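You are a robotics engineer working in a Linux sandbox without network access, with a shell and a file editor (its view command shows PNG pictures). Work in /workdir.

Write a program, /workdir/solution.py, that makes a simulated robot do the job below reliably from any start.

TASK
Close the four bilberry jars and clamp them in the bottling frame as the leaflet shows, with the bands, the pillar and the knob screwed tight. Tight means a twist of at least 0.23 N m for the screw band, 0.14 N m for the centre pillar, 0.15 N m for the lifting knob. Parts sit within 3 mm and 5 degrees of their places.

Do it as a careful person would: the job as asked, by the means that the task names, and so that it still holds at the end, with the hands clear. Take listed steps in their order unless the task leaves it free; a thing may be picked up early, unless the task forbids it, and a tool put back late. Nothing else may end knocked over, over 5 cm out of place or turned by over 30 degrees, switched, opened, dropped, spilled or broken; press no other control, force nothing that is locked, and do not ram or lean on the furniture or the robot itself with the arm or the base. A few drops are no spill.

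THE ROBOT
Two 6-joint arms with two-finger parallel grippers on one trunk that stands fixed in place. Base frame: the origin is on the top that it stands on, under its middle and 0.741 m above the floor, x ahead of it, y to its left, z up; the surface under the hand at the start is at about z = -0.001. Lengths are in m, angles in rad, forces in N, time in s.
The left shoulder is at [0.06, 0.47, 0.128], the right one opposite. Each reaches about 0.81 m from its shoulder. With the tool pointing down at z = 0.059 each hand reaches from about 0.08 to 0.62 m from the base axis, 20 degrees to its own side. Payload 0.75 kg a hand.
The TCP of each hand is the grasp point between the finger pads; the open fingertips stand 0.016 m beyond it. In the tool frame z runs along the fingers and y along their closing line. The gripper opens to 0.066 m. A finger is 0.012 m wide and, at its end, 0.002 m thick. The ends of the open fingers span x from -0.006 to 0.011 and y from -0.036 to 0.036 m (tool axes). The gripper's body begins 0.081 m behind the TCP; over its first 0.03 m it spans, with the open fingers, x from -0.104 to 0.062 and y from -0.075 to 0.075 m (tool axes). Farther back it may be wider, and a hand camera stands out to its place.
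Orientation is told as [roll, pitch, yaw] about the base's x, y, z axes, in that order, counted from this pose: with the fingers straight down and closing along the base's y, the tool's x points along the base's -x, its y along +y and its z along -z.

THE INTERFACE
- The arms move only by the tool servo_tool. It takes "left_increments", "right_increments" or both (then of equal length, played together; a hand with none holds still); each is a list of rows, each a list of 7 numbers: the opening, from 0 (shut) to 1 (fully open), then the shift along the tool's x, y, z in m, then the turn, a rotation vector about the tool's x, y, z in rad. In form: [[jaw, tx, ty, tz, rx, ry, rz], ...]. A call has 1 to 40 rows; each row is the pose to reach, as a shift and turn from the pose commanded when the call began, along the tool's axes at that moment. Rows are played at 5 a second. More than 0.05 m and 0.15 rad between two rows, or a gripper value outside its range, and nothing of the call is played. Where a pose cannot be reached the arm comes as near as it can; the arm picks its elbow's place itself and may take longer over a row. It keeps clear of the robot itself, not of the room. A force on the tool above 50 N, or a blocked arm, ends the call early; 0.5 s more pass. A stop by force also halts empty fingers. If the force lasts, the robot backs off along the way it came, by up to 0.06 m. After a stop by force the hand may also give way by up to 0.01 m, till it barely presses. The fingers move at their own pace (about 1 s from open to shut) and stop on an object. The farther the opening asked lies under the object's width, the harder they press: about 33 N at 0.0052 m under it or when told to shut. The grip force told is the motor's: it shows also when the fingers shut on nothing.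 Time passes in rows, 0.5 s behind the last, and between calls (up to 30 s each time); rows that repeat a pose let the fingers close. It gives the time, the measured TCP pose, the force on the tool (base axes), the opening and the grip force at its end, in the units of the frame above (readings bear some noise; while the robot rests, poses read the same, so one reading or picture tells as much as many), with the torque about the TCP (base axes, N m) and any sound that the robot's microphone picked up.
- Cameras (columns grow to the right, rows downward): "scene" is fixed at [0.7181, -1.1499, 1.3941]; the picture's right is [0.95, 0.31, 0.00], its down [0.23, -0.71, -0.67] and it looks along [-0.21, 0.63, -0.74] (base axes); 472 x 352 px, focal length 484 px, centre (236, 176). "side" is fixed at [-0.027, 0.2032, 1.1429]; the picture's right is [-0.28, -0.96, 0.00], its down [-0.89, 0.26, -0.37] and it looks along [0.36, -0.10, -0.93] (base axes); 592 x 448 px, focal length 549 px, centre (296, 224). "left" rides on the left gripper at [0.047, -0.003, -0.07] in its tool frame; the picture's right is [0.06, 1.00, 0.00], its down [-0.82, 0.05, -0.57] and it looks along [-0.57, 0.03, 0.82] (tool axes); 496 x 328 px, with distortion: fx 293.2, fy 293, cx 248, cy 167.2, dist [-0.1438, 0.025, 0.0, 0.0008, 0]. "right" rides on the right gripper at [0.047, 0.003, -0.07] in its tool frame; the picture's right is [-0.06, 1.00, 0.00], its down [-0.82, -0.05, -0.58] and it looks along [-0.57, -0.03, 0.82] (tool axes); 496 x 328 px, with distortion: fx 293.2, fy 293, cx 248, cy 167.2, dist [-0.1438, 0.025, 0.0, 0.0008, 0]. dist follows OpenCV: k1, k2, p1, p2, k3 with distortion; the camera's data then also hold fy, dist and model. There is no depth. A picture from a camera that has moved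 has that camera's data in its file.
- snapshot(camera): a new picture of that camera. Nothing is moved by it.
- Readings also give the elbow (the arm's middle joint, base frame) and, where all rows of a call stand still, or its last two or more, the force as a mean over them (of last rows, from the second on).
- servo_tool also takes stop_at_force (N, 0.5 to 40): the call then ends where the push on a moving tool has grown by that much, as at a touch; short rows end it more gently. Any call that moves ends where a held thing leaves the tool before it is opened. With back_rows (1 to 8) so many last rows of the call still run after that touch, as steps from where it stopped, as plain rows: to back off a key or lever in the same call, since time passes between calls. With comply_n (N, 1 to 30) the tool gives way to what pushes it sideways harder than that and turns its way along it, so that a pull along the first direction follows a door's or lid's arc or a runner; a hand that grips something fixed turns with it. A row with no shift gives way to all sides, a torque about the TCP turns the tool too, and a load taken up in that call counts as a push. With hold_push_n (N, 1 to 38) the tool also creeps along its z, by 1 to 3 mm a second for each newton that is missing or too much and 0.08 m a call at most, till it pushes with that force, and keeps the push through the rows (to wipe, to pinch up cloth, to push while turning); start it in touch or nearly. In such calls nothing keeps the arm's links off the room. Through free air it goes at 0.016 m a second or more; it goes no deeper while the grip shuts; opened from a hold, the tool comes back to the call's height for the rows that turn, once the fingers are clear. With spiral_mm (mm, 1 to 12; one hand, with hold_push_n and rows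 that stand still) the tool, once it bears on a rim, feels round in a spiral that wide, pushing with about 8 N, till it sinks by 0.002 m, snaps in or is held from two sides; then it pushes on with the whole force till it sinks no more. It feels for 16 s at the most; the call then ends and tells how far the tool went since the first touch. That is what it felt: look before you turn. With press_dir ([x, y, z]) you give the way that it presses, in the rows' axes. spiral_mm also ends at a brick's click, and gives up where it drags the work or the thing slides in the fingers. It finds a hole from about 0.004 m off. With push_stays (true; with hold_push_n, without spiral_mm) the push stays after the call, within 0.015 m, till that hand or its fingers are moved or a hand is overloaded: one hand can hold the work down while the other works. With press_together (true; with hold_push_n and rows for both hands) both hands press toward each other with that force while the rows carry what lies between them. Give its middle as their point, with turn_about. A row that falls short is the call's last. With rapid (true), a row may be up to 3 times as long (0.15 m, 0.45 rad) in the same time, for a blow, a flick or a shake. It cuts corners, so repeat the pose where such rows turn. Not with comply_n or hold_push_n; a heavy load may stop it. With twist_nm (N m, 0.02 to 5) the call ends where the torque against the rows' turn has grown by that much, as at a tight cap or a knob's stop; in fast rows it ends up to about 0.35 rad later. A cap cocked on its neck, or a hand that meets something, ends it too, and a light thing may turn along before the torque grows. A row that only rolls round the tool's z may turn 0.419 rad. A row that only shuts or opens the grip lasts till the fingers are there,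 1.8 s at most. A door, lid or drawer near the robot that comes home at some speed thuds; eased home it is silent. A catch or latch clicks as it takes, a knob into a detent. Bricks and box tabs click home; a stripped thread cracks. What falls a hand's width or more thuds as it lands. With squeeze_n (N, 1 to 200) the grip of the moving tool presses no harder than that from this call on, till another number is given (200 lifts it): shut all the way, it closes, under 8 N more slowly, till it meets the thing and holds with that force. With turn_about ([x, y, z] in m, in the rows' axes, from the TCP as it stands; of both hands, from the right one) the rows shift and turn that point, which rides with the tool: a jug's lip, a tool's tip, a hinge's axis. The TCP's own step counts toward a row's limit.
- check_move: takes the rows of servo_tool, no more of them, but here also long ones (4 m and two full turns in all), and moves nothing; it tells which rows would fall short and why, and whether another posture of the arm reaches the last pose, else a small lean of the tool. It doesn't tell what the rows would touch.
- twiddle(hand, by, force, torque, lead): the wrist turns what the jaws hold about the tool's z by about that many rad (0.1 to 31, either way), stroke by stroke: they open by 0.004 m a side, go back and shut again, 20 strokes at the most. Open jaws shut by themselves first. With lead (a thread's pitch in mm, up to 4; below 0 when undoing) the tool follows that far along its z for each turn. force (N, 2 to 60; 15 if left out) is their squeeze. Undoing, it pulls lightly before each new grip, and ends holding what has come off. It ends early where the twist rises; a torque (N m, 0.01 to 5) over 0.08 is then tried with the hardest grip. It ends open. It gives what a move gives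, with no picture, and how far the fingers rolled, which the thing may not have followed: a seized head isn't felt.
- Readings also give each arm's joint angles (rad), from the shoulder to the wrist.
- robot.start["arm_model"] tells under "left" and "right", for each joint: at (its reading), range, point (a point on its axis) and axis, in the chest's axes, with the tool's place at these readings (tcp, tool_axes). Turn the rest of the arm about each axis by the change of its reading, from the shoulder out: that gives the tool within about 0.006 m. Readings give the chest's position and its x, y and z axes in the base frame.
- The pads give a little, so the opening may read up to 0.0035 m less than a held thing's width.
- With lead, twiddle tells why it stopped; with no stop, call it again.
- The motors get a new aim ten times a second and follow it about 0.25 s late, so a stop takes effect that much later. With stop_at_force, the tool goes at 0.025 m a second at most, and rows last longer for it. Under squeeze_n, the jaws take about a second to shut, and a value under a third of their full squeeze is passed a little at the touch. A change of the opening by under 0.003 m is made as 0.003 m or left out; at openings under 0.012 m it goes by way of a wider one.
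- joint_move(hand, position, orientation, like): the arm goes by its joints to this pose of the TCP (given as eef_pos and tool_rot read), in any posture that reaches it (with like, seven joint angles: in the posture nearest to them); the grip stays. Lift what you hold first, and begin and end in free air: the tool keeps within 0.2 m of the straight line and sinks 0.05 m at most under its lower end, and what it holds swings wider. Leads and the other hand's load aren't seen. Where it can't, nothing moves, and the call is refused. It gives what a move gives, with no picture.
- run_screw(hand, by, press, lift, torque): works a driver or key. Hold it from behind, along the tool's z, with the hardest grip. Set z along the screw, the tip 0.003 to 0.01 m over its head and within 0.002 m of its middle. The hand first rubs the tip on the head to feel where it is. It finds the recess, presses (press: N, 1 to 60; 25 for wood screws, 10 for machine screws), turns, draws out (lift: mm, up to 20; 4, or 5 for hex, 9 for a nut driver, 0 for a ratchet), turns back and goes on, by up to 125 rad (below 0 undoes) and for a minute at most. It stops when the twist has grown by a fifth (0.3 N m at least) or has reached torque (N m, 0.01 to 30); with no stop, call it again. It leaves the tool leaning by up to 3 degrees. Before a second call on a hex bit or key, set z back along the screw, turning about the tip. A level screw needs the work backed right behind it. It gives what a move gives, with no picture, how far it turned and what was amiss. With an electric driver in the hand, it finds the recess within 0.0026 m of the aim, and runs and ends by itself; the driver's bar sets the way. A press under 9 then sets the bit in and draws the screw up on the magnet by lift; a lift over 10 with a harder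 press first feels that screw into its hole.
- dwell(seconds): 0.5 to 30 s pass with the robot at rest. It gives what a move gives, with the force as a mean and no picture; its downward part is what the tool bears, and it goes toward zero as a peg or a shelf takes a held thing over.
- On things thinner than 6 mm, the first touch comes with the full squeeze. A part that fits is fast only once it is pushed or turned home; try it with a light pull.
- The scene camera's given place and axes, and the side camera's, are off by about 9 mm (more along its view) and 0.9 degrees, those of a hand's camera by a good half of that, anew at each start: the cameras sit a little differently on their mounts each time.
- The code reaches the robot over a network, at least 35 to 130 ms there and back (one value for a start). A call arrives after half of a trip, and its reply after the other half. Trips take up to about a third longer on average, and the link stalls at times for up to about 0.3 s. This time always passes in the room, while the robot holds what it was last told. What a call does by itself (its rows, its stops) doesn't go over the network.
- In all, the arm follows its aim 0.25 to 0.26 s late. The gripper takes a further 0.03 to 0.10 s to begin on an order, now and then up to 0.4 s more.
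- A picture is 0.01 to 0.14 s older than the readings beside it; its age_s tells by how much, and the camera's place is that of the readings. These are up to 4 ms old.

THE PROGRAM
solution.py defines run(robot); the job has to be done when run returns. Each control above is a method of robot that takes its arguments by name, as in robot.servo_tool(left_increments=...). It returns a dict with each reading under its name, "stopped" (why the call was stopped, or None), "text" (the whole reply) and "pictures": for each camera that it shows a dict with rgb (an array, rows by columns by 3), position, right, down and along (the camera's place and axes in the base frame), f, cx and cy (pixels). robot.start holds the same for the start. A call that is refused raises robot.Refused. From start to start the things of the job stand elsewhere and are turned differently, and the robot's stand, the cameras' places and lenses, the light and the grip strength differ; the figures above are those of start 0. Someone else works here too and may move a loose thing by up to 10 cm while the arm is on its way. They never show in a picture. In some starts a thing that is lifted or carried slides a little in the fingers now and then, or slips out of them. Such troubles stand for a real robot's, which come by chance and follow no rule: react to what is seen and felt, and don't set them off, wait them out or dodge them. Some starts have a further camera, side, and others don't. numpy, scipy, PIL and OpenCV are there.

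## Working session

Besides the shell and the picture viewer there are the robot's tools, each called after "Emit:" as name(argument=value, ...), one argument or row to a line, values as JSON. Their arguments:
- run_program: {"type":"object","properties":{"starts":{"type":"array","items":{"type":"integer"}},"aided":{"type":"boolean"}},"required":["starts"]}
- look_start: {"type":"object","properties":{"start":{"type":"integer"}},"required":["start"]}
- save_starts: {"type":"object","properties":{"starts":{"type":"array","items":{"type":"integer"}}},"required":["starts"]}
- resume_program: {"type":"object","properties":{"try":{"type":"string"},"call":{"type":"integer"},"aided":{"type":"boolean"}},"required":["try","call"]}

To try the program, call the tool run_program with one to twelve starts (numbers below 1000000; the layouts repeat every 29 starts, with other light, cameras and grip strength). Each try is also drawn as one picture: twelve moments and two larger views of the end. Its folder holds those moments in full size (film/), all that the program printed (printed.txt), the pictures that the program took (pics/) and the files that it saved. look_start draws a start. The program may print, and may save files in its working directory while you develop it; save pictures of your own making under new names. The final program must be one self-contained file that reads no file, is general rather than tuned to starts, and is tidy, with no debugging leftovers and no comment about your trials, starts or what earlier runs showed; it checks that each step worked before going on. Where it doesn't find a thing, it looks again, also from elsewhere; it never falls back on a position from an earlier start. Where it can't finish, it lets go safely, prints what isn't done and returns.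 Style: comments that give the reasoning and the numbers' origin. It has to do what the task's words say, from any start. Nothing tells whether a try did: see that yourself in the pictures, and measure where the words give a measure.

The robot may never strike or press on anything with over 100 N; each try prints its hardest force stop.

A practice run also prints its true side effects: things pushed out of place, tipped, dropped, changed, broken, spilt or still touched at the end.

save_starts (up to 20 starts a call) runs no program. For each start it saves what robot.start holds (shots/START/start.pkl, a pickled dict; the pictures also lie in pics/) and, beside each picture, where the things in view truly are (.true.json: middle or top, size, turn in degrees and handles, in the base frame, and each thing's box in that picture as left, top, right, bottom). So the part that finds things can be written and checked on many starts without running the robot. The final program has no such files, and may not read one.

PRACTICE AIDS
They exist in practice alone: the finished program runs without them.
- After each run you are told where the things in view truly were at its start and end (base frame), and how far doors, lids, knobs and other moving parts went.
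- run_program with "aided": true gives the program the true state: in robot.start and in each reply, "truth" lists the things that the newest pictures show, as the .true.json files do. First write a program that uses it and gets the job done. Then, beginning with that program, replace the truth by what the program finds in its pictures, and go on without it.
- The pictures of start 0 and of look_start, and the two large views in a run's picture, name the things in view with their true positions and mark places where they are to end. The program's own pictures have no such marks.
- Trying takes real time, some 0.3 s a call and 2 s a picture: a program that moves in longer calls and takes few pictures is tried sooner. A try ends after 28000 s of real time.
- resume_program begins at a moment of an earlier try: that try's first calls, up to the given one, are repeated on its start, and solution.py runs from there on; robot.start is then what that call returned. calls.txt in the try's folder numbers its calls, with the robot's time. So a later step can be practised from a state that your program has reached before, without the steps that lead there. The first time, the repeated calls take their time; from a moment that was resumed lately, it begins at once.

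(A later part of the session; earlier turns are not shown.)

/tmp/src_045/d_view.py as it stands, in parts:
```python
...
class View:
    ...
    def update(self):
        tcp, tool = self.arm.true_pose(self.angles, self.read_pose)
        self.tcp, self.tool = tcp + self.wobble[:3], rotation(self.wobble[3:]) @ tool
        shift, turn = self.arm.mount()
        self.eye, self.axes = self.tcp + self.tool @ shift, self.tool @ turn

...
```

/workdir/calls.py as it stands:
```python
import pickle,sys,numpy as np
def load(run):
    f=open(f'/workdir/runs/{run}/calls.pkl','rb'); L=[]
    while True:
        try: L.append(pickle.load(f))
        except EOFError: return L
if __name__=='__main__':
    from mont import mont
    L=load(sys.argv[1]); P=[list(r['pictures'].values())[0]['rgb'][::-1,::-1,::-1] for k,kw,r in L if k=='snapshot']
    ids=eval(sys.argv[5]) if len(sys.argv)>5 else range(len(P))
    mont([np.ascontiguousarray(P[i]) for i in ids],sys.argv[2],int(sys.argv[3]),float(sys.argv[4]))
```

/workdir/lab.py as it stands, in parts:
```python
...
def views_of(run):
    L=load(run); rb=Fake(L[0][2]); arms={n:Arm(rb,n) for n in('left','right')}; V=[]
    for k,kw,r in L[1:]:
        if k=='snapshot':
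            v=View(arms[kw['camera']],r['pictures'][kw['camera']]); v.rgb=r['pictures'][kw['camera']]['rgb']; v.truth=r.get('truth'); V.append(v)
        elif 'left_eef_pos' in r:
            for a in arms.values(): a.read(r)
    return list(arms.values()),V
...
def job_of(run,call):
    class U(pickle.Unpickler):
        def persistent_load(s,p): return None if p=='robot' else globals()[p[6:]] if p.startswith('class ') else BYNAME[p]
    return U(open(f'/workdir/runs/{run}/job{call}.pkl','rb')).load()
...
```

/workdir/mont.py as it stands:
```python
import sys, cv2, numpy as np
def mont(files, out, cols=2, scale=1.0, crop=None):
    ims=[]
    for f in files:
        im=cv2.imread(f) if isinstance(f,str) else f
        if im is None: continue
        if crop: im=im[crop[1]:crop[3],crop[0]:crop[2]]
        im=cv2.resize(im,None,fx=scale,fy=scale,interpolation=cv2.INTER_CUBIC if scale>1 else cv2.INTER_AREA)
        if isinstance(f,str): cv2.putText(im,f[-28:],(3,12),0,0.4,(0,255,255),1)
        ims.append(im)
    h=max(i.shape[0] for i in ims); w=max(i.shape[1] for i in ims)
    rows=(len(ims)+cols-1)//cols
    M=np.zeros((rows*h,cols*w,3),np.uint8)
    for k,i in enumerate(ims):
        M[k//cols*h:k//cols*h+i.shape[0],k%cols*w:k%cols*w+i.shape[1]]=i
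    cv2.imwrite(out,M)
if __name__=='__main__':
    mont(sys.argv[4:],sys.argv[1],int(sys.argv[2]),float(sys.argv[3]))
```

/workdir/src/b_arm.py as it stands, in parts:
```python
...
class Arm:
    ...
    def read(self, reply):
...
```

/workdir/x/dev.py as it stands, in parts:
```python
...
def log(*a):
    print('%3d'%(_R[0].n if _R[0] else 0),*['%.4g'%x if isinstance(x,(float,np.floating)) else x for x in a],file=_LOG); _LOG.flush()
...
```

```bash
cd /workdir && grep -n -B8 -A12 "^173 TROUBLE" runs/047_start142/log.txt | grep -v centre | cut -c1-160; for r in 034 037 038 040 041 042 043 044 045 047; do ./lr $r 2>/dev/null | grep -E "slipped|slid|does not show" | sed "s/^/$r /" | cut -c1-260; done; grep -m2 stroke <(awk '/===== lifting knob/{on=1} on' runs/047_start99/log.txt) | cut -c1-100
```

```text
119-163 ===== jar left lean 0 cost 0.3257 [453.98 225.89  77.24] [347.05  96.13  84.33]
120-165 SEE 21 take jar sup 0.78 seen 1.00 d [1.35 0.55 0.03] [ -0.27   0.04 -59.7 ]
121-167 SEE 22 take jar sup 0.70 seen 0.95 d [-0.43 -0.19  0.41] [ 0.23  0.06 31.39]
124-170     lower 7.268 0.9789 0
125-172   shut [ 0.11  0.51 -1.07] [-2.  2.  0.] 0.0516 25.4
126-173    [servo_tool] stopped in row 10 (left hand): the held thing left the tool | STOP
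127:173 TROUBLE the jar slipped out of the fingers
128-177 SAVED
129-177 SEARCH jar False [453.71 226.52 128.49]
130-184 SEARCH jar False [453.38 226.67  76.8 ]
131-236 SEARCH jar False [ 630.   -514.     77.24]
132-242 SEARCH jar False [ 626.   -570.     77.24]
133-248 SEARCH jar False [390.   242.    77.24]
134-256 SEARCH jar False [ 582.   -510.     77.24]
135-264 FATAL Traceback (most recent call last):
136-  File "solution.py", line 2034, in work
137-    job.assemble()
138-    ~~~~~~~~~~~~^^
139-  File "solution.py", line 1929, in assemble
034 1 [136 jar is not where it was] ? [196 ring does not show in fingers] ? ? [232 ring does not show in fingers] ? ? [321 ring does not show in fingers] ? ? [393 ring is not where it was] ? [403 ring is not where it was] ? [506 ring is not where it was] ? [51
034 2 [240 fingers did not close on ring] [254 fingers did not close on ring] [267 fingers did not close on ring] [362 ring does not show in fingers] ? [387 ring does not show in fingers] ? [402 ring is not where it was] ? [434 ring is not where it was] FATAL 
034 7 [277 ring does not show in fingers] ? ? [312 ring does not show in fingers] ? ? [394 fingers did not close on ring] [402 ring is not where it was] ? [416 ring is not where it was] ? [530 ring is not where it was] ? [591 ring is not where it was] FATAL 59
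037 1 [59 jar slipped out of fingers] ? [90 jar slipped out of fingers] ? ? ?? ?? ?? ?? ? ?? ?? ?? ?? [307 jar does not go in] ? ? ?? ?? ?? ?? ? ?? ?? ?? ?? ? ?? ?? ?? ?? FATAL 605 <run_path>.Trouble: a jar was not found
037 7 [91 jar slipped out of fingers] ? [274 ring is not where it was] ? [330 ring sits askew] [356 ring is not where it was] ? [449 ring needs another grip] [451 ring is not where it was] ? [455 ring needs another grip] [468 fingers did not close properly on 
040 12 ? J J [125 jar slipped out of fingers] ? J Jss R R R R D D D [532 fingers did not close properly on disc] [546 disc slipped out of fingers] ? [567 fingers did not close properly on disc] [581 fingers did not close properly on disc] [595 fingers did not 
040 21 J J J J R wedged240 wedged243 wedged246 wedged249 R R R [398 disc slipped out of fingers] ? [423 disc slipped out of fingers] ? [438 disc is not where it was] ? [456 fingers did not close properly on disc] [468 fingers did not close properly on disc] [4
040 23 J [108 jar is not where it was] ? J J [197 jar does not go in] ? J [280 ring slipped out of fingers] ? ? ? R R R [533 fingers did not close properly on ring] [548 fingers did not close properly on ring] [554 ring needs another grip] [558 ring needs anot
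040 4 Jsss J Js J R R R R D D D D B B [731 band does not go in] ? B B I P [1004 lifting knob does not show in fingers] ? [1032 lifting knob does not show in fingers] ? [1061 lifting knob does not show in fingers] ? [1090 lifting knob does not show in fingers] 
044 92 J J J J R [244 ring is not where it was] ? R R R D D D D B B B B I P [930 lifting knob slipped out of fingers] ? ? ? ? ? FATAL 1015 <run_path>.Stuck: a lifting knob was not found
045 138 [63 jar does not show in fingers] ? J J J J R R R [423 ring is not on its seat] ? ? ? ? ? ? ? FATAL 517 <run_path>.Stuck: a sealing ring was not found
047 142 J [94 jar slipped out of fingers] ? J J [173 jar slipped out of fingers] ? ? ? ? ? ? FATAL 264 <run_path>.Stuck: a jar was not found
302   stroke 2.54 R 2.59 [ 1.18 -0.6   6.43] [ 10. -19.] [-1. -1.  0.] 0.0394 | TRUE ? fr -91 [351. 
315   stroke 7.77 R 2.60 [ 0.43 -0.45  5.06] [  8. -13.] [-1. -0.  3.] 0.0394 | TRUE ? fr -91 [351. 
```

View /workdir/runs/047_start142/film.png

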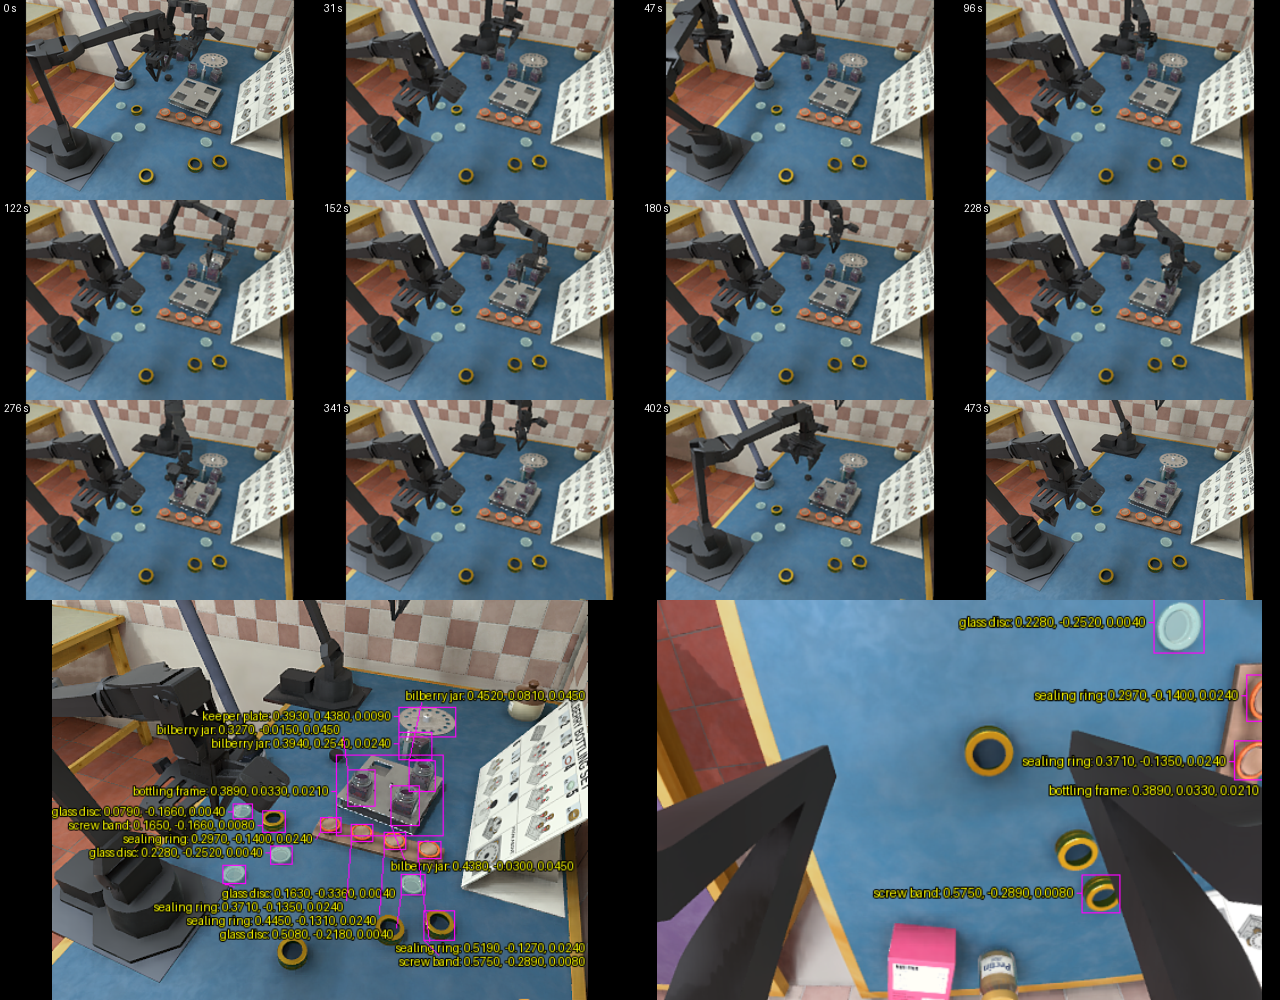

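```bash
cd /workdir && cat > /tmp/a.py <<'E'
import glob,re
n=lambda s:[float(x) for x in re.findall(r'-?\d+\.?\d*(?:e[-+]\d+)?',s)]
for d in sorted(sum((glob.glob('runs/%s*'%p) for p in ('043','044','045','047')),[])):
    L=open(d+'/log.txt').read().split('\n'); o=[]; k=0
    for l in L:
        if '=====' in l: name=l.split('===== ')[1].split(' lean')[0].split()[-2]
        if '  shut' in l: k+=1
        if 'SEE' in l and 'held' in l:
            v=n(l.split(' d ')[1])
            if abs(v[2])>4.5 or abs(v[0])>3.5 or abs(v[4])>150: o.append('%d %s(%.0f,%.0f,%.0f)'%(k,name,v[0],v[2],v[4]))
        if 'left the tool' in l and name!='ring': o.append('%d %s LEFT'%(k,name))
    if o: print(d[5:],o)
E
python3 - < /tmp/a.py; grep -B9 -A3 "^930 TROUBLE" runs/044_start92/log.txt | grep -v centre | cut -c1-150; cat src/f_find.py
```

```text
043_start69 ['15 disc(-1,5,47)']
044_start105 ['4 jar(-1,5,19)']
044_start92 ['28 knob LEFT']
045_start137 ['20 band(-0,5,37)']
045_start143 ['13 disc(-5,0,25)']
047_start142 ['2 jar LEFT', '5 jar LEFT']
920     lower 6.34 3.441 0
921     lower 3.441 2.452 0.767
922     lower 2.452 -3.177 0.4784
926     lower 8 4.358 0.1136
927     lower 4.358 -1.342 0
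929   shut [-0.12  0.03  1.58] [-1.  2.  0.] 0.0386 17.9
930    [servo_tool] stopped in row 10 (left hand): the held thing left the tool | STOP
930 TROUBLE the lifting knob slipped out of the fingers
934 SAVED
934 SEARCH lifting knob False [466.68 115.73  64.86]
941 SEARCH lifting knob False [467.15 115.98  16.48]
# ----------------------------------------------------------------------------------------
# Finding things on the table
# ----------------------------------------------------------------------------------------

CELL = 0.004
# Maps of the table cover what the two arms can reach.
GRID = np.stack(np.meshgrid(np.arange(-0.25, 0.85, CELL), np.arange(-0.85, 0.95, CELL), [0.0], indexing="ij"), -1)[:, :, 0]


def ramp(value, low, high):
    return np.clip((value - low) / (high - low), 0, 1)


def mean_within(values, inner, outer):
    """The mean of a map over a ring round each cell."""
    span = np.arange(-int(outer / CELL) - 1, int(outer / CELL) + 2) * CELL
    radius = np.hypot(span, span[:, None])
    kernel = ramp(radius, outer + CELL / 2, outer - CELL / 2) * ramp(radius, inner - CELL, inner)
    return cv2.filter2D(values, -1, kernel / kernel.sum())


def tints(image):
    """Red and blue against green, as logarithms, which shade and exposure hardly change."""
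    levels = np.log(image + 8)
    return levels[..., 0] - levels[..., 1], levels[..., 2] - levels[..., 1]


class Colours:
    """How much each pixel of a view looks like the table or like each kind of part, 0 to 1.

    The table is the one large surface that lacks red. The limits for the parts lie between
    their own tints (red, blue): berries (0.3, 0.25), rubber (0.5, -0.2) to (0.8, -1.2), brass
    (0.25, -0.8), and those of the things beside them: wood (0.17, -0.17), steel and paper (0.05, 0).
    """

    def __init__(self, view, table_tint):
        red, blue = tints(view.image)
        table_red, table_blue = table_tint
        self.table = ramp(red, 0.25 * table_red, 0.6 * table_red) * ramp(abs(blue - table_blue), 0.25, 0.15)
        # Pale and dark things stand out best in red, against the table's own level near by.
        level = np.log(view.image[..., 0] + 8)
        ground = cv2.blur(level * self.table, (91, 91)) / (cv2.blur(self.table, (91, 91)) + 1e-6)
        grey = ramp(red, 0.3, 0.2) * ramp(blue, -0.35, -0.2)
        steel = ramp(level - ground, 0.1, 0.35) * grey * (1 - self.table)
        self.like = {
            FRAME: steel, PLATE: steel, PILLAR: steel,
            JAR: ramp(np.minimum(red, blue + 0.05), 0.08, 0.22),
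            RING: ramp(red, 0.22, 0.4) * ramp(blue, 0.1, 0) * ramp(red + 0.4 * blue, 0.1, 0.2),
            DISC: ramp(level - ground, 0.08, 0.3) * ramp(red, 0.06, -0.04) * grey,
            BAND: ramp(blue, -0.2, -0.4) * ramp(red + 0.4 * blue, 0.22, 0.12),
            KNOB: ramp(level - red - ground + table_red, -0.15, -0.45) * grey * (1 - self.table) * ramp(blue, 0.35, 0.2),
        }


# The radii (mm) between which a part's top shows its colour, and how deep under the top.
FACES = {FRAME: (0, 100, 0), JAR: (0, 14, 6), RING: (19, 24, 0), DISC: (0, 21, 0), BAND: (17, 26, 3),
         PILLAR: (0, 9, 0), PLATE: (0, 85, 19), KNOB: (0, 17, 3)}


def table_tint(views):
    """The table's tint in one camera: the middle one among all pixels that lack red."""
    red, blue = tints(np.array([view.image[::8, ::8] for view in views]))
    lacking = red < 0.6 * np.percentile(red, 5)
    return np.median(red[lacking]), np.median(blue[lacking])


def bare_table(height, views):
    """The cells that some view shows as bare table."""
    points = GRID + height * UP
    return np.any([view.shows(points) & (sample(cv2.erode(view.colours.table, np.ones((3, 3))), view.project(points)) > 0.5)
                   for view in views], 0)


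def table_top(bare):
    """The cells that lie 2 cm or more inside the table's edge, which is convex."""
    patches = ndimage.label(ndimage.binary_opening(bare, iterations=3))[0]
    cells = np.argwhere(patches == np.bincount(patches[patches > 0]).argmax())[:, ::-1].astype(np.int32)
    return ndimage.binary_erosion(cv2.fillConvexPoly(np.zeros(bare.shape, np.uint8), cv2.convexHull(cells), 1), iterations=5)


def pillar_edges(view, tops):
    """How clearly the upright edges of a pillar's shank and stud show, were its top at these points."""
    grooves, aside = cv2.GaussianBlur(view.grooves, (0, 0), 1.2), unit(np.cross(tops - view.eye, UP))
    edges = (view.normals(tops + (side * radius * aside + rise * UP) * MM, UP)
             for radius, rise in ((12, -40), (12, -22), (12, -6), (3.7, 12), (3.7, 24)) for side in (1, -1))
    return np.mean([agreement(sample(grooves, pixels), normals) for pixels, normals in edges], 0)


def candidates(shape, height, views, count, where=True, by_table=True):
    """The places where, over all views, a part's colour shows on its face and not round it."""
    inner, outer, depth = np.array(FACES[shape]) * MM
    points = GRID + (height - depth) * UP
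    weights = np.array([view.shows(points) / (1 + (norm(points - view.eye) / 0.5) ** 4) for view in views])

    def mean(maps, doubt):
        return sum(weight * values for weight, values in zip(weights, maps)) / (weights.sum(0) + doubt)

    colour = mean((sample(view.colours.like[shape], view.project(points)) for view in views), 0.05)
    score = mean_within(colour, inner, outer)
    if shape is PILLAR:  # its flanks mirror the table and the leaflet may lie behind its top, so edges decide
        score = (score + 0.5) * mean((pillar_edges(view, points) for view in views), 0.3)
        score *= mean_within(bare_table(height - shape.height, views).astype(float), 0.015, 0.03) > 0.5
    else:
        score -= mean_within(colour, 1.2 * outer + 0.008, 1.5 * outer + 0.012)
    if by_table and shape is not PILLAR:
        table = mean((sample(view.colours.table, view.project(points)) for view in views), 0.05)
        score *= ramp(mean_within(table, outer, outer + 0.06), 0.03, 0.15)
    peaks = (score == ndimage.maximum_filter(score, int(2 * outer / CELL) + 1)) & (score > 0.08) & where
    order = np.argsort(-score[peaks])[:count]
    return [(Thing(shape, place + height * UP), value) for place, value in zip(GRID[peaks][order], score[peaks][order])]
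```

```bash
cd /workdir && cat src/d_view.py; cat lab.py
```

```text
# ----------------------------------------------------------------------------------------
# Measuring in a picture
# ----------------------------------------------------------------------------------------

# The corners of a finger's outline as its camera sees it: tool axes, y from the pad outward.
FINGER = np.array([[15, 15.4, -15], [9, 0.3, 16.8], [-1, -0.1, 15.9], [-18.1, 4.75, -30]]) * MM
EDGE_NOISE = 0.3  # pixels


def sample(image, pixels):
    """The image at fractional pixels, which come as an array of rows."""
    return cv2.remap(image, np.ascontiguousarray(pixels, np.float32), None, cv2.INTER_LINEAR,
                     borderMode=cv2.BORDER_REPLICATE)


class Fingers:
    """The two fingers as a shape that can be looked for, to tell where the camera sits."""

    def __init__(self, width):
        self.outlines = np.array([(FINGER + [0, width / 2, 0]) * [1, side, 1] for side in (1, -1)])

    def edges(self, _eye):
        sides = np.diff(self.outlines, axis=1)[:, :, None]
        points = self.outlines[:, :-1, None] + np.linspace(0.12, 0.88, 12)[:, None] * sides
        return points.reshape(-1, 3), unit(np.broadcast_to(sides, points.shape).reshape(-1, 3))


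class View:
    """A picture of a hand camera, with what its arm read at that moment."""

    def __init__(self, arm, picture):
        self.arm, self.angles, self.read_pose, self.width = arm, arm.angles, arm.read_pose, arm.width
        # The lens data count from a pixel's corner, arrays from its middle.
        self.lens = np.array([[picture["f"], 0, picture["cx"] - 0.5],
                              [0, picture.get("fy", picture["f"]), picture["cy"] - 0.5], [0, 0, 1]])
        self.distortion = np.array(picture.get("dist", np.zeros(5)), float)
        self.image = cv2.GaussianBlur(np.asarray(picture["rgb"], np.float32), (0, 0), 0.7)
        slopes = [cv2.Sobel(self.image, cv2.CV_32F, *order, scale=1 / 8) for order in ((1, 0), (0, 1))]
        squares = (slopes[0] + 1j * slopes[1]) ** 2
        power = abs(squares).sum(2)
        # Twice the angle of each edge's normal, as a vector whose length is 1 on the crest of a
        # clear edge and falls to 0 beside it and in the grain, which the median power measures.
        doubled = squares.sum(2) / (cv2.dilate(power, np.ones((3, 3))) + 6 * np.median(power))
        self.grooves = np.dstack([doubled.real, doubled.imag]).astype(np.float32)
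        self.wobble = np.zeros(6)  # what the calibration leaves of this one pose's error
        self.update()

    def colours(self):
        return Colours(self, self.arm.table_tint)

    def update(self):
        tcp, tool = self.arm.true_pose(self.angles, self.read_pose)
        self.tcp, self.tool = tcp + self.wobble[:3], rotation(self.wobble[3:]) @ tool
        shift, turn = self.arm.mount()
        self.eye, self.axes = self.tcp + self.tool @ shift, self.tool @ turn

    def project(self, points):
        local = (points - self.eye) @ self.axes
        x, y = np.moveaxis(np.clip(local[..., :2] / np.maximum(local[..., 2:], 1e-3), -1.6, 1.6), -1, 0)
        k1, k2, p1, p2, k3 = self.distortion
        r2 = x * x + y * y
        radial = 1 + r2 * (k1 + r2 * (k2 + r2 * k3)) + 2 * (p1 * y + p2 * x)
        return np.stack([x * radial + p2 * r2, y * radial + p1 * r2], -1) * np.diag(self.lens)[:2] + self.lens[:2, 2]

    def rays(self, pixels):
        """Lines of sight in the camera's axes."""
        flat = cv2.undistortPointsIter(pixels.reshape(-1, 1, 2), self.lens, self.distortion, None, None,
                                       (cv2.TERM_CRITERIA_COUNT, 20, 0))
        return unit(np.column_stack([flat[:, 0], np.ones(len(flat))]))

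    def covers(self, points):
        pixels = self.project(points)
        return ((pixels > 3) & (pixels < np.array(self.image.shape[1::-1]) - 4)).all(-1)

    def shows(self, points, others=()):
        """Whether points lie in the picture, and neither behind a finger nor behind `others`."""
        shown = self.covers(points)
        local, eye = (points - self.tcp) @ self.tool, self.arm.mount()[0]
        sight = unit(local - eye)
        for side, outline in zip((1, -1), Fingers(self.width).outlines - eye):
            outward = side * unit(np.cross(outline[:-1], outline[1:]))
            shown &= (sight @ outward.T > 0.012).any(-1) | (side * local[..., 1] < self.width / 2 - MM)
        for other in others:
            shown &= ~other.hides(points, self.eye)
        return shown

    def normals(self, points, tangents):
        """The pixels of edge points, and the edges' normals in the picture."""
        pixels = self.project(points)
        return pixels, unit(self.project(points + 1e-4 * tangents) - pixels)[..., ::-1] * [1, -1]

    def edges_near(self, pixels, normals, window):
        """For each point the best edge on its normal within `window` pixels, and its clearness."""
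        steps = np.arange(-window - 1, window + 1.1, 0.5)
        line, along = pixels[:, None] + steps[:, None] * normals[:, None], normals[:, None, ::-1] * [1, -1]
        colours = np.mean([sample(self.image, line + k * along) for k in (-1.2, 0, 1.2)], 0)
        slope = norm(colours[:, 2:] - colours[:, :-2])
        before, here, after = slope[:, :-2], slope[:, 1:-1], slope[:, 2:]
        clear = np.maximum(agreement(sample(self.grooves, line[:, 2:-2]), normals[:, None]), 0)
        clear *= (here >= before) & (here > after)
        pick = np.arange(len(line)), (clear * here**0.3 * np.exp(-(steps[2:-2] / window) ** 2)).argmax(1)
        summit = 0.25 * (before - after)[pick] / np.minimum((before - 2 * here + after)[pick], -1e-6)
        return pixels + (steps[2:-2][pick[1]] + np.clip(summit, -0.5, 0.5))[:, None] * normals, clear[pick]


def agreement(grooves, normals):
    """1 on a clear edge with this normal, -1 on one across it, 0 on a plain."""
    x, y = np.moveaxis(normals, -1, 0)
    return grooves[..., 0] * (x * x - y * y) + grooves[..., 1] * 2 * x * y


class Sighting:
    """A shape fitted to the edges of one picture.

    `spread` tells how far the guess may be off: shifts and turns, along `axes`. The result is
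    `thing`; `seen` is the share of its edges in view, `support` the share of those found.
    """

    def __init__(self, view, guess, spread, others=(), axes=np.eye(3)):
        self.view, self.guess, self.others = view, guess, others
        self.freedom = np.kron(np.eye(2), axes) * spread
        self.thing, self.support = guess, 0.0
        self.trace(guess)
        if len(self.points) > 15:
            self.settle(self.search())

    def trace(self, thing):
        points, tangents = thing.shape.edges((self.view.eye - thing.top) @ thing.axes)
        own = isinstance(thing.shape, Fingers)
        shown = self.view.covers(thing.at(points)) if own else self.view.shows(thing.at(points), self.others)
        self.points, self.tangents, self.seen = points[shown], tangents[shown], shown.mean()

    def search(self):
        """Breeds poses: the best of a random lot have offspring ever nearer to them."""
        view, guess, random = self.view, self.guess, np.random.default_rng(0)
        reach = norm(self.freedom[:3]).max() * view.lens[0, 0] / norm(guess.top - view.eye)
        lot = random.normal(size=(1200, 6))
        lot[0] = 0
        for step in (0.45, 0.25, 0.12, 0.06, 0.02, 0):
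            grooves = cv2.GaussianBlur(view.grooves, (0, 0), np.clip(reach * step / 4, 0.5, 4))
            twists, every = lot @ self.freedom.T, 1 + len(self.points) // 90
            turns = np.swapaxes(rotation(twists[:, 3:]) @ guess.axes, 1, 2)
            pixels, normals = view.normals(guess.top + twists[:, None, :3] + self.points[::every] @ turns,
                                           self.tangents[::every] @ turns)
            match = agreement(sample(grooves, pixels), normals).mean(1)
            best = lot[np.argsort(-match * np.exp(-0.01 * (lot**2).sum(1)))[:20]]
            lot = np.vstack([best, np.repeat(best, 20, 0) + step * random.normal(size=(400, 6))])
            # Round edges outvote the faint ones that tell a jar's turn, so that is tried anew.
            lot[20::3, 5] = random.normal(size=134)
        return best[0]

    def settle(self, state):
        """Least squares on the nearest edges, with ever less patience for strays."""
        for window in (4, 3, 2, 1.5, 1.5):
            self.thing = self.guess.moved(self.freedom @ state)
            self.trace(self.thing)
            if len(self.points) < 8:
                return
            pixels, normals = self.view.normals(self.thing.at(self.points), self.tangents @ self.thing.axes.T)
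            found, self.clear = self.view.edges_near(pixels, normals, window)
            # Each edge is kept as the plane through it and the camera.
            self.planes = unit(np.cross(self.view.rays(found), self.view.rays(found + normals[:, ::-1] * [1, -1])))
            for _ in range(3):
                misses, slopes, weights = self.equations(self.thing, window / 4)
                slopes = slopes @ self.freedom
                state = state - np.linalg.solve((slopes.T * weights) @ slopes + np.eye(6),
                                                (slopes.T * weights) @ misses + state)
                self.thing = self.guess.moved(self.freedom @ state)
        self.support = np.mean((abs(misses) < 0.9) & (self.clear > 0.25))

    def equations(self, thing, patience):
        """How far each edge is missed (pixels), how that changes as the thing moves, and weights."""
        offsets, planes = self.points @ thing.axes.T, self.planes @ self.view.axes.T
        sight = thing.top + offsets - self.view.eye
        planes = planes * (self.view.lens[0, 0] / norm(sight))[:, None]
        misses = (planes * sight).sum(1)
        # Neighbouring points err alike, so four of them count as one.
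        weights = self.clear / (1 + (misses / patience) ** 2) / (4 * EDGE_NOISE**2)
        return misses, np.hstack([planes, np.cross(offsets, planes)]), weights


# offline helpers
import glob,pickle,json,time,sys,os
exec(''.join(open(f).read() for f in sorted(glob.glob('/workdir/src/*.py'))))
from calls import load
from mont import mont
np.set_printoptions(precision=2,suppress=True,linewidth=200)
class Fake:
    def __init__(s,start): s.start=start
RUNS={**{s:f'008_start{s}' for s in (0,1,3,5,8,11,14,17,20,22,25,26)},2:'007_start2',27:'007_start27'}
def views_of(run):
    L=load(run); rb=Fake(L[0][2]); arms={n:Arm(rb,n) for n in('left','right')}; V=[]
    for k,kw,r in L[1:]:
        if k=='snapshot':
            v=View(arms[kw['camera']],r['pictures'][kw['camera']]); v.rgb=r['pictures'][kw['camera']]['rgb']; v.truth=r.get('truth'); V.append(v)
        elif 'left_eef_pos' in r:
            for a in arms.values(): a.read(r)
    return list(arms.values()),V
def old_views():
    rb=Fake(pickle.load(open('shots/1/start.pkl','rb'))); arms={n:Arm(rb,n) for n in('left','right')}; V=[]
    for l in pickle.load(open('runs/004_start1/log.pkl','rb')):
        if l.get('pic') is None: continue
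        a=arms[l['n']]; a.angles=a.links.angles(np.insert(l['q'],2,0)); a.read_pose=(np.array(l['p']),np.array(l['R'])); a.width=l['w']
        v=View(a,l['pic']); v.rgb=l['pic']['rgb']; V.append(v)
    return list(arms.values()),V
def draw(s,size=360,thing=None,pad=1.25,txt=''):
    v=s.view; t=thing or s.thing; P=v.project(t.at(s.points)); 
    if len(P)==0: return np.zeros((size,size,3),'u1')
    c=(P.max(0)+P.min(0))/2; h=max((P.max(0)-P.min(0)).max()*pad/2,12); k=size/2/h
    M=np.array([[-k,0,size/2+k*c[0]],[0,-k,size/2+k*c[1]]]); im=cv2.warpAffine(np.ascontiguousarray(v.rgb[...,::-1]),M,(size,size),flags=cv2.INTER_CUBIC)
    ok=np.ones(len(P),bool)
    if hasattr(s,'planes') and len(s.planes)==len(P): ok=(abs(s.equations(t,1)[0])<.9)&(s.clear>.25)
    for p,o in zip(P,ok): cv2.circle(im,tuple(int(x) for x in np.round(16*(M@np.r_[p,1]))),16,(0,255,0) if o else (0,0,255),-1,cv2.LINE_AA,4)
    cv2.putText(im,'%s %.2f %.2f'%(txt,s.support,s.seen),(2,12),0,.45,(0,255,255),1); return im
def truth_of(st):
    T={}
    for f in glob.glob(f'shots/{st}/pics/*.true.json'):
        d=json.load(open(f)); d=d if isinstance(d,list) else d.get('things',d)
        for t in d: T[(t['name'],tuple(t['centre']))]=t
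    return list(T.values())
SH={'bottling frame':FRAME,'bilberry jar':JAR,'sealing ring':RING,'glass disc':DISC,'screw band':BAND,'keeper plate':PLATE}
def true_things(st,table):
    return [Thing(SH[t['name']],[*t['centre'][:2],table+(0.028 if t['name']=='sealing ring' else SH[t['name']].height)],about_z(np.radians(t['yaw']))) for t in truth_of(st)]
def calib_truth(st,av=None):
    arms,V=av or views_of(RUNS[st]); C=Calibration(arms)
    for a in arms:
        for v in [v for v in V if v.arm is a][1:8:3]: C.add_fingers(v)
    C.solve(); T=true_things(st,0.0); fr=[t for t in T if t.shape is FRAME][0]; done=set()
    for sp in ([.015,.015,.015,.03,.03,.04],[.004]*3+[.01]*3):
        for v in V:
            v.update()
            if v in done: continue
            s=Sighting(v,fr,sp)
            if s.support>.7 and s.seen>.3: C.evidence.append((s,fr)); done.add(v)
        C.solve()
    for v in V: v.update()
    for t in T:
        if t is not fr: t.top[2]+=C.table
    return arms,V,C,T,fr
def rim_ids(s):
    sh=s.thing.shape; P=s.points/MM; ids=np.zeros(len(P),int); best=np.full(len(P),1e9); up=abs(s.tangents[:,2])>.5
    for i,((o,_),d,h) in enumerate(sh.rims):
        e=norm(P[:,None,:2]-o).min(1)+abs(P[:,2]+d)+up*100; ids[e<best]=i; best=np.minimum(e,best)
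    for i,((o,_),a,b) in enumerate(sh.walls):
        e=norm(P[:,None,:2]-o).min(1)+(~up)*100; ids[e<best]=i+len(sh.rims); best=np.minimum(e,best)
    out=np.where(up[:,None],unit(P*[1,1,0]),np.cross(s.tangents,UP)); return ids,out
def analyse(Cs,base=[1e-6]*6,lens=[1e-6]*3,link=1e-6,wob=None,zs=1e-6,show=True,pat=.7,armsd=None,grip=[1e-6]*6,dh=1e-6,common=[1e-6]*6):
    # one linear step with extra unknowns, shapes shared by all calibrations
    idx={}; sc=[]; st=[]
    def slot(k,s,v=None):
        if k not in idx: idx[k]=np.arange(len(sc),len(sc)+len(s)); sc.extend(s); st.extend(np.zeros(len(s)) if v is None else v)
        return idx[k]
    rows=[]
    for C in Cs:
        for s,t in C.evidence:
            v=s.view; a=v.arm; sl={C:slot(C,[.01],[C.table]),a:slot(a,C.ARM if armsd is None else armsd,a.errors),v:slot(v,C.WOBBLE if wob is None else wob,v.wobble)}
            if t: sl[t]=slot(t,[.05,.05,zs,1e-6,1e-6,.1 if t.shape.sides else 1e-6])
            u,M=C.motions(v,t,sl); m,J,w=s.equations(t or Thing(None,v.tcp,v.tool),1e9); U=[u]; A=[J@M]
            if t:
                U.append(slot((a,'base'),base)); A.append(-J@carried(t.top-a.links.shoulder))
                el,wr,tc,_,_=a.links.chain(v.angles); U.append(slot((a,'link'),[link]*2)); A.append(-J[:,:3]@unit(np.array([el-a.links.shoulder,wr-el])).T)
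                U.append(slot((a,'grip'),grip)); A.append(-J@carried(t.top-v.tcp)@np.kron(np.eye(2),v.tool))
                U.append(slot((C.arms[0],'common'),common)); A.append(-J@carried(t.top))
                U.append(slot((a,'gain'),[dh]*6)); A.append(-J@carried(t.top-v.tcp)@a.links.jacobian(v.angles)*(v.angles-[-a.side,.3,1.3,0,1.6,0]))
                sh=t.shape; n=len(sh.rims)+len(sh.walls); ids,out=rim_ids(s); oh=np.eye(n)[ids]
                U+=[slot((sh,'r'),[1e-6 if sh is FRAME else .001]+[.001]*(n-1)),slot((sh,'depth'),[1e-6]+[.002]*(n-1)),slot((sh,'top'),[1e-6 if sh is BAND else .003])]
                A+=[oh*(J[:,:3]*(out@t.axes.T)).sum(1)[:,None],-oh*J[:,2:3],J[:,2:3]]
                X=(t.at(s.points)-v.eye)@v.axes; X=unit(X); pl=s.planes*293
                U.append(slot((a,'lens'),lens)); A.append(np.c_[(pl[:,:2]*X[:,:2]).sum(1),pl[:,:2]*X[:,2:]])
            rows.append((np.concatenate(U),np.hstack(A),m,w))
    sc=np.array(sc); st=np.array(st); x=np.zeros(len(sc))
    for p in (3,1.5,pat,pat,pat):
        H=np.eye(len(sc)); g=st/sc; g=g.copy(); cost=0
        for u,A,m,w in rows:
            r=m+A@x[u]; ww=w/(1+(r/p)**2); B=A*sc[u]; H[np.ix_(u,u)]+=(B.T*ww)@B; g[u]+=(B.T*ww)@m; cost+=(w*p*p*np.log1p((r/p)**2)).sum()
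        cost+=(((st+x)/sc)**2).sum(); x=-np.linalg.solve(H,g)*sc
    W=np.array([(st+x)[i] for k,i in idx.items() if isinstance(k,View)]); print('cost %.0f  evid %.0f'%(cost,cost+np.linalg.slogdet(H)[1]),'wob',W.std(0)*1e3)
    if show:
        for k,i in idx.items():
            if isinstance(k,tuple) and sc[i].max()>2e-6 and (show>1 or isinstance(k[0],Shape)): print(k[0].name,k[1],x[i]*1e3)
            if isinstance(k,Arm) and show>1: print(k.name,(st+x)[i]*1e3)
    return idx,x
def add_parts(C,V,T,fr,kinds,sps=(.006,.003),far=.5,sup=.7):
    for sp in sps:
        C.evidence=[e for e in C.evidence if e[1] in(None,fr)]
        for t in T:
            if t.shape not in kinds: continue
            for v in V:
                if norm(v.eye-t.top)>far: continue
                s=Sighting(v,t,[sp,sp,.002,0,0,.3*(t.shape is PILLAR)+.02*(t.shape is JAR)],[o for o in T if o is not t and o.shape in(JAR,PILLAR)])
                if s.support>sup and s.seen>.6: C.evidence.append((s,t)); s.rel=(v.axes.T@(s.thing.top-v.eye),v.axes.T@s.thing.axes)
        C.solve((10,3,1,1,1,1))
        for v in V: v.update()
        for s,t in C.evidence:
            if hasattr(s,'rel'): s.thing=Thing(t.shape,s.view.eye+s.view.axes@s.rel[0],s.view.axes@s.rel[1])
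def start1():
    arms,V=old_views(); a2,V2=views_of(RUNS[1])
    for v in V2: v.arm=arms[v.arm.name=='right']
    arms,VV,C,T,fr=calib_truth(1,(arms,V+V2))
    for t in T:
        if t is not fr: t.top[0]-=.007
    T+=[Thing(KNOB,[.5096,.2475,C.table+KNOB.height]),Thing(PILLAR,[.4585,.124,C.table+PILLAR.height])]
    return arms,VV,C,T,fr
def hough(pairs,rs,ds,outline=lambda r:circle(r,48),minang=0):
    # pairs: (view,thing). mean edge agreement for each (depth, radius), near and far halves
    H=np.zeros((2,len(ds),len(rs))); N=H.copy()
    O=np.array([outline(r)[0] for r in rs]); n=outline(1)[1]; tg=np.cross(UP,np.pad(n,[(0,0),(0,1)]))
    P=np.concatenate([np.broadcast_to(O,(len(ds),)+O.shape),np.broadcast_to(-ds[:,None,None,None],(len(ds),)+O.shape[:2]+(1,))],-1).reshape(-1,len(n),3)*MM
    for v,t in pairs:
        e=(v.eye-t.top)@t.axes; W=t.at(P); px,nn=v.normals(W,tg@t.axes.T); ag=agreement(sample(v.grooves,px),nn); ok=v.shows(W); f=(unit(e[:2]-P[...,:2])*n).sum(-1)
        for k,sg in enumerate((1,-1)):
            m=ok&(f*sg>.1); H[k]+=(ag*m).sum(1).reshape(H.shape[1:]); N[k]+=m.sum(1).reshape(H.shape[1:])
    return H/np.maximum(N,1)
def heat(H,rs,ds,k=8,txt=''):
    im=cv2.applyColorMap(np.clip(H/max(H.max(),.3)*255,0,255).astype('u1'),cv2.COLORMAP_TURBO); sx=k*(rs[1]-rs[0])*2; sy=k*(ds[1]-ds[0]); im=cv2.resize(im,None,fx=sx,fy=sy,interpolation=cv2.INTER_CUBIC)
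    pk=(H==ndimage.maximum_filter(H,5))&(H>.55*H.max()); out=sorted([(round(float(H[i,j]),2),float(round(rs[j],2)),float(round(ds[i],2))) for i,j in zip(*np.nonzero(pk))])[::-1][:8]; print(txt,out)
    for j,r in enumerate(rs):
        if abs(r%5)<1e-6: cv2.putText(im,'|%d'%r,(int((j+.5)*sx)-2,10),0,.35,(255,255,255),1)
    for i,d in enumerate(ds):
        if abs(d%10)<1e-6: cv2.putText(im,'-%d'%d,(0,int((i+.5)*sy)+4),0,.35,(255,255,255),1)
    return im
def coloured(arms,V):
    for a in arms:
        tt=table_tint([v for v in V if v.arm is a])
        for v in V:
            if v.arm is a: v.colours=Colours(v,tt)
LOG=[]
def log(*a): LOG.append(a)
def seen_of(run):
    L=load(run); f=open(f'/workdir/runs/{run}/seen/all.pkl','rb'); S=[]
    while True:
        try: S.append(pickle.load(f))
        except EOFError: break
    rb=Fake(pickle.load(open('/workdir/shots/0/start.pkl','rb'))); off=int(open(f'/workdir/runs/{run}/log.txt').read(4)) if 'arm_model' not in L[0][2] or L[0][2].get('time',0)>0 else 0
    for s in S:
        r=L[s['call']-off][2]; a=Arm(rb,s['arm']); a.errors=s['errors']; a.angles=s['angles']; a.read_pose=s['read_pose']; a.width=s['width']
        s['arm_']=a; s['pic']=r['pictures'][s['arm']]; s['truth']=r.get('truth')
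    return S
def view_of(s):
    v=View(s['arm_'],s['pic']); v.rgb=s['pic']['rgb']; return v
def moves(run,ids,name='right'):
    L=load(run); off=int(open(f'/workdir/runs/{run}/log.txt').read(4)) if L[0][2].get('time')!=0 else 0
    a=Arm(Fake(pickle.load(open('/workdir/shots/0/start.pkl','rb'))),name); prev=None
    for i in ids:
        k,kw,r=L[i-off]
        if name+'_eef_pos' not in r: continue
        a.read(r); q=a.links.solve(*a.read_pose); p,R=a.read_pose
        if prev and name+'_increments' in kw:
            row=np.array(kw[name+'_increments'][-1]); c=a.links.solve(prev[1]+prev[2]@row[1:4],prev[2]@rotation(row[4:]))-prev[0]
            print(i,len(kw[name+'_increments']),'cmd',(c*1e3).round(0),'dq',((q-prev[0])*1e3).round(0),'dp',((p-prev[1])@about_z(q[0])*1e3).round(1),'F',(a.force@about_z(q[0])).round(0),a.width)
        else: print(i,k,q)
        prev=(q,p,R)
def data(run,name):
    L=load(run); off=int(open(f'/workdir/runs/{run}/log.txt').read(4)) if L[0][2].get('time')!=0 else 0
    a=Arm(Fake(pickle.load(open('/workdir/shots/0/start.pkl','rb'))),name); a.read(L[0][2]); cmd=a.read_pose; seg=0; D=[]
    for i,(k,kw,r) in enumerate(L):
        if i==0 or name+'_eef_pos' not in r: continue
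        a.read(r); n=0
        if k=='joint_move' and kw['hand']==name: cmd=(np.array(kw['position']),Rotation.from_euler('xyz',kw['orientation']).as_matrix()@DOWN); seg+=1
        elif name+'_increments' in kw:
            n=len(kw[name+'_increments']); row=np.array(kw[name+'_increments'][-1]); cmd=(cmd[0]+cmd[1]@row[1:4],cmd[1]@rotation(row[4:]))
            if r['stopped']: cmd=a.read_pose; seg+=1
        else: continue
        q=a.links.solve(*a.read_pose); el,wr,tcp,R,ax=a.links.chain(q); J=a.links.jacobian(q)
        D.append(dict(i=i+off,n=n,seg=seg,c=a.links.solve(*cmd),tau=(carried(wr-tcp)@J).T@np.r_[a.force,a.moment],lev=a.links.levers(q),q=q,w=a.width))
    return D
def joints(run,name,lo,hi):
    D=[d for d in data(run,name) if lo<=d['i']<=hi]; p=D[0]; print('q',p['q'])
    for d in D[1:]:
        f=lambda v:' '.join('%4.0f'%x for x in v)
        print(d['i'],'%2d'%d['n'],'dc',f((d['c']-p['c'])*1e3),'| dq',f((d['q']-p['q'])*1e3),'| tau',f(d['tau']*100)); p=d
BYNAME={s.name:s for s in (FRAME,JAR,RING,DISC,BAND,PILLAR,PLATE,KNOB,RACK,SPOT,*ARM_BASE,TRUNK_FOOT)}
def radii(v,t,others=(),sp=None):
    s=Sighting(v,t,sp if sp is not None else [.002,.002,.003,0,0,.02],others)
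    if s.support<.6: return None
    ids,out=rim_ids(s); n=len(t.shape.rims)+len(t.shape.walls); ray=s.thing.top-v.eye; t2=Thing(t.shape,v.eye+ray*(t.top-v.eye)[2]/ray[2],s.thing.axes)
    w=s.equations(s.thing,.7)[2]; m,J,_=s.equations(t2,1); A=np.c_[J[:,:2],np.eye(n)[ids]*(J[:,:3]*(out@t2.axes.T)).sum(1)[:,None]]*MM
    x=-np.linalg.solve((A.T*w)@A+np.diag([.01,.01]+[.3]*n),(A.T*w)@m); return np.r_[norm(ray)*1e3,(s.thing.top-t.top)[2]*1e3,x[2:]]
def show(*a): pass
SURVEYS=sorted(set(RUNS.values()))+['037_start13','037_start7']+['040_start%d'%s for s in (4,6,9,10,12,15,16,18,19,21,23)]
def surveyed(run):
    arms,V=views_of(run); V=V[:22] if run>='030' else V; coloured(arms,V); sc=Scene(arms); f=f'/tmp/cal_{run}.pkl'
    if os.path.exists(f): E,W,sc.calibration.table,top,ax=pickle.load(open(f,'rb')); sc.frame=Thing(FRAME,top,ax)
    else:
        for a in arms: assert sc.calibrate([v for v in V if v.arm is a])
        sc.adjust(V); E=[a.errors for a in arms]; W=[v.wobble for v in V]; pickle.dump((E,W,sc.table,sc.frame.top,sc.frame.axes),open(f,'wb'))
    for a,e in zip(arms,E): a.errors=e
    for v,w in zip(V,W): v.wobble=w; v.update()
    return sc,arms,V
def rows_of(L,i,name):
    a=Arm(Fake(L[0][2]),name); j=i-1
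    while name+'_eef_pos' not in L[j][2]: j-=1
    a.read(L[j][2]); p,R=a.read_pose; print('from',p*1e3,a.angles)
    for row in np.array(L[i][1][name+'_increments']): P=(p+R@row[1:4],R@rotation(row[4:])); print('  ',(P[0]*1e3).round(),a.links.solve(*P))
    a.read(L[i][2]); print('to',a.read_pose[0]*1e3,a.angles,L[i][2]['time']-L[j][2]['time'])
def job_of(run,call):
    class U(pickle.Unpickler):
        def persistent_load(s,p): return None if p=='robot' else globals()[p[6:]] if p.startswith('class ') else BYNAME[p]
    return U(open(f'/workdir/runs/{run}/job{call}.pkl','rb')).load()
def stock(run):
    f=f'/tmp/stock_{run}.pkl'
    class P(pickle.Pickler):
        def persistent_id(s,o):
            if isinstance(o,Fake): return 'robot'
            if isinstance(o,Shape): return o.name
            if isinstance(o,type) and globals().get(o.__name__) is o: return 'class '+o.__name__
    class U(pickle.Unpickler):
        def persistent_load(s,p): return None if p=='robot' else globals()[p[6:]] if p.startswith('class ') else BYNAME[p]
    if not os.path.exists(f):
        st=int(run.split('start')[1])%29; arms,V=views_of(run); V=V[:22] if run>='030' else V; coloured(arms,V); sc=Scene(arms)
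        for a in arms: assert sc.calibrate([v for v in V if v.arm is a])
        sc.adjust(V); sc.take_stock(V)
        for t in true_things(st,sc.table):
            if t.shape is not FRAME and sc.missing(t.shape) and min(norm((l.top-t.top)[:2]) for l in sc.loose)>.02: sc.loose.append(t)
        P(open(f,'wb')).dump((sc,arms))
    return U(open(f,'rb')).load()
def sets():
    S=pickle.load(open('/tmp/sets.pkl','rb')); rb=Fake(pickle.load(open('/workdir/shots/0/start.pkl','rb')))
    for s in S:
        a=Arm(rb,s['arm']); a.errors=s['errors']; a.angles=s['angles']; a.read_pose=s['read_pose']; a.width=s['width']; a.table_tint=s['arm_']; s['arm_']=a
        s['oth']=[Thing(BYNAME[n],t,x) for n,t,x in s['others']]; s['guess']=Thing(BYNAME[s['shape']],s['gtop'],s['gaxes'])
    return S
```

```bash
cd /workdir; cat > /tmp/a.py <<'E'
from lab import *
ims=[]
for run,call,c in (('047_start142',177,[.394,.254,.024]),('044_start92',934,[.467,.116,.01])):
    job=job_of(run,call); arms,V=views_of(run); L=load(run); ids=[i for i,l in enumerate(L) if l[0]=='snapshot']
    for a,b in zip(arms,job.arms): a.errors=b.errors; a.table_tint=b.table_tint
    W=[v for v,i in zip(V,ids) if i>call][:3]
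    for v in W:
        v.update(); ims.append(np.ascontiguousarray(v.rgb[::-1,::-1,::-1]))
    print([t for t in W[0].truth if t['tilt']>20])
cv2.imwrite('/tmp/o.png',np.vstack([np.hstack(ims[:3]),np.hstack(ims[3:])]))
print(arms[0].links.low,arms[0].links.high,arms[0].links.lengths)
E
python3 - < /tmp/a.py
```

```text
[{'name': 'bilberry jar', 'centre': [0.394, 0.254, 0.024], 'size': [0.052, 0.052, 0.081], 'yaw': -116.0, 'tilt': 90, 'foot_top_z': [-0.002, 0.05]}]
[]
[-3.05 -1.62 -0.16 -3.05 -1.83 -3.05] [3.05 1.42 2.91 3.05 2.2  3.05] [0.31 0.3  0.2 ]
```

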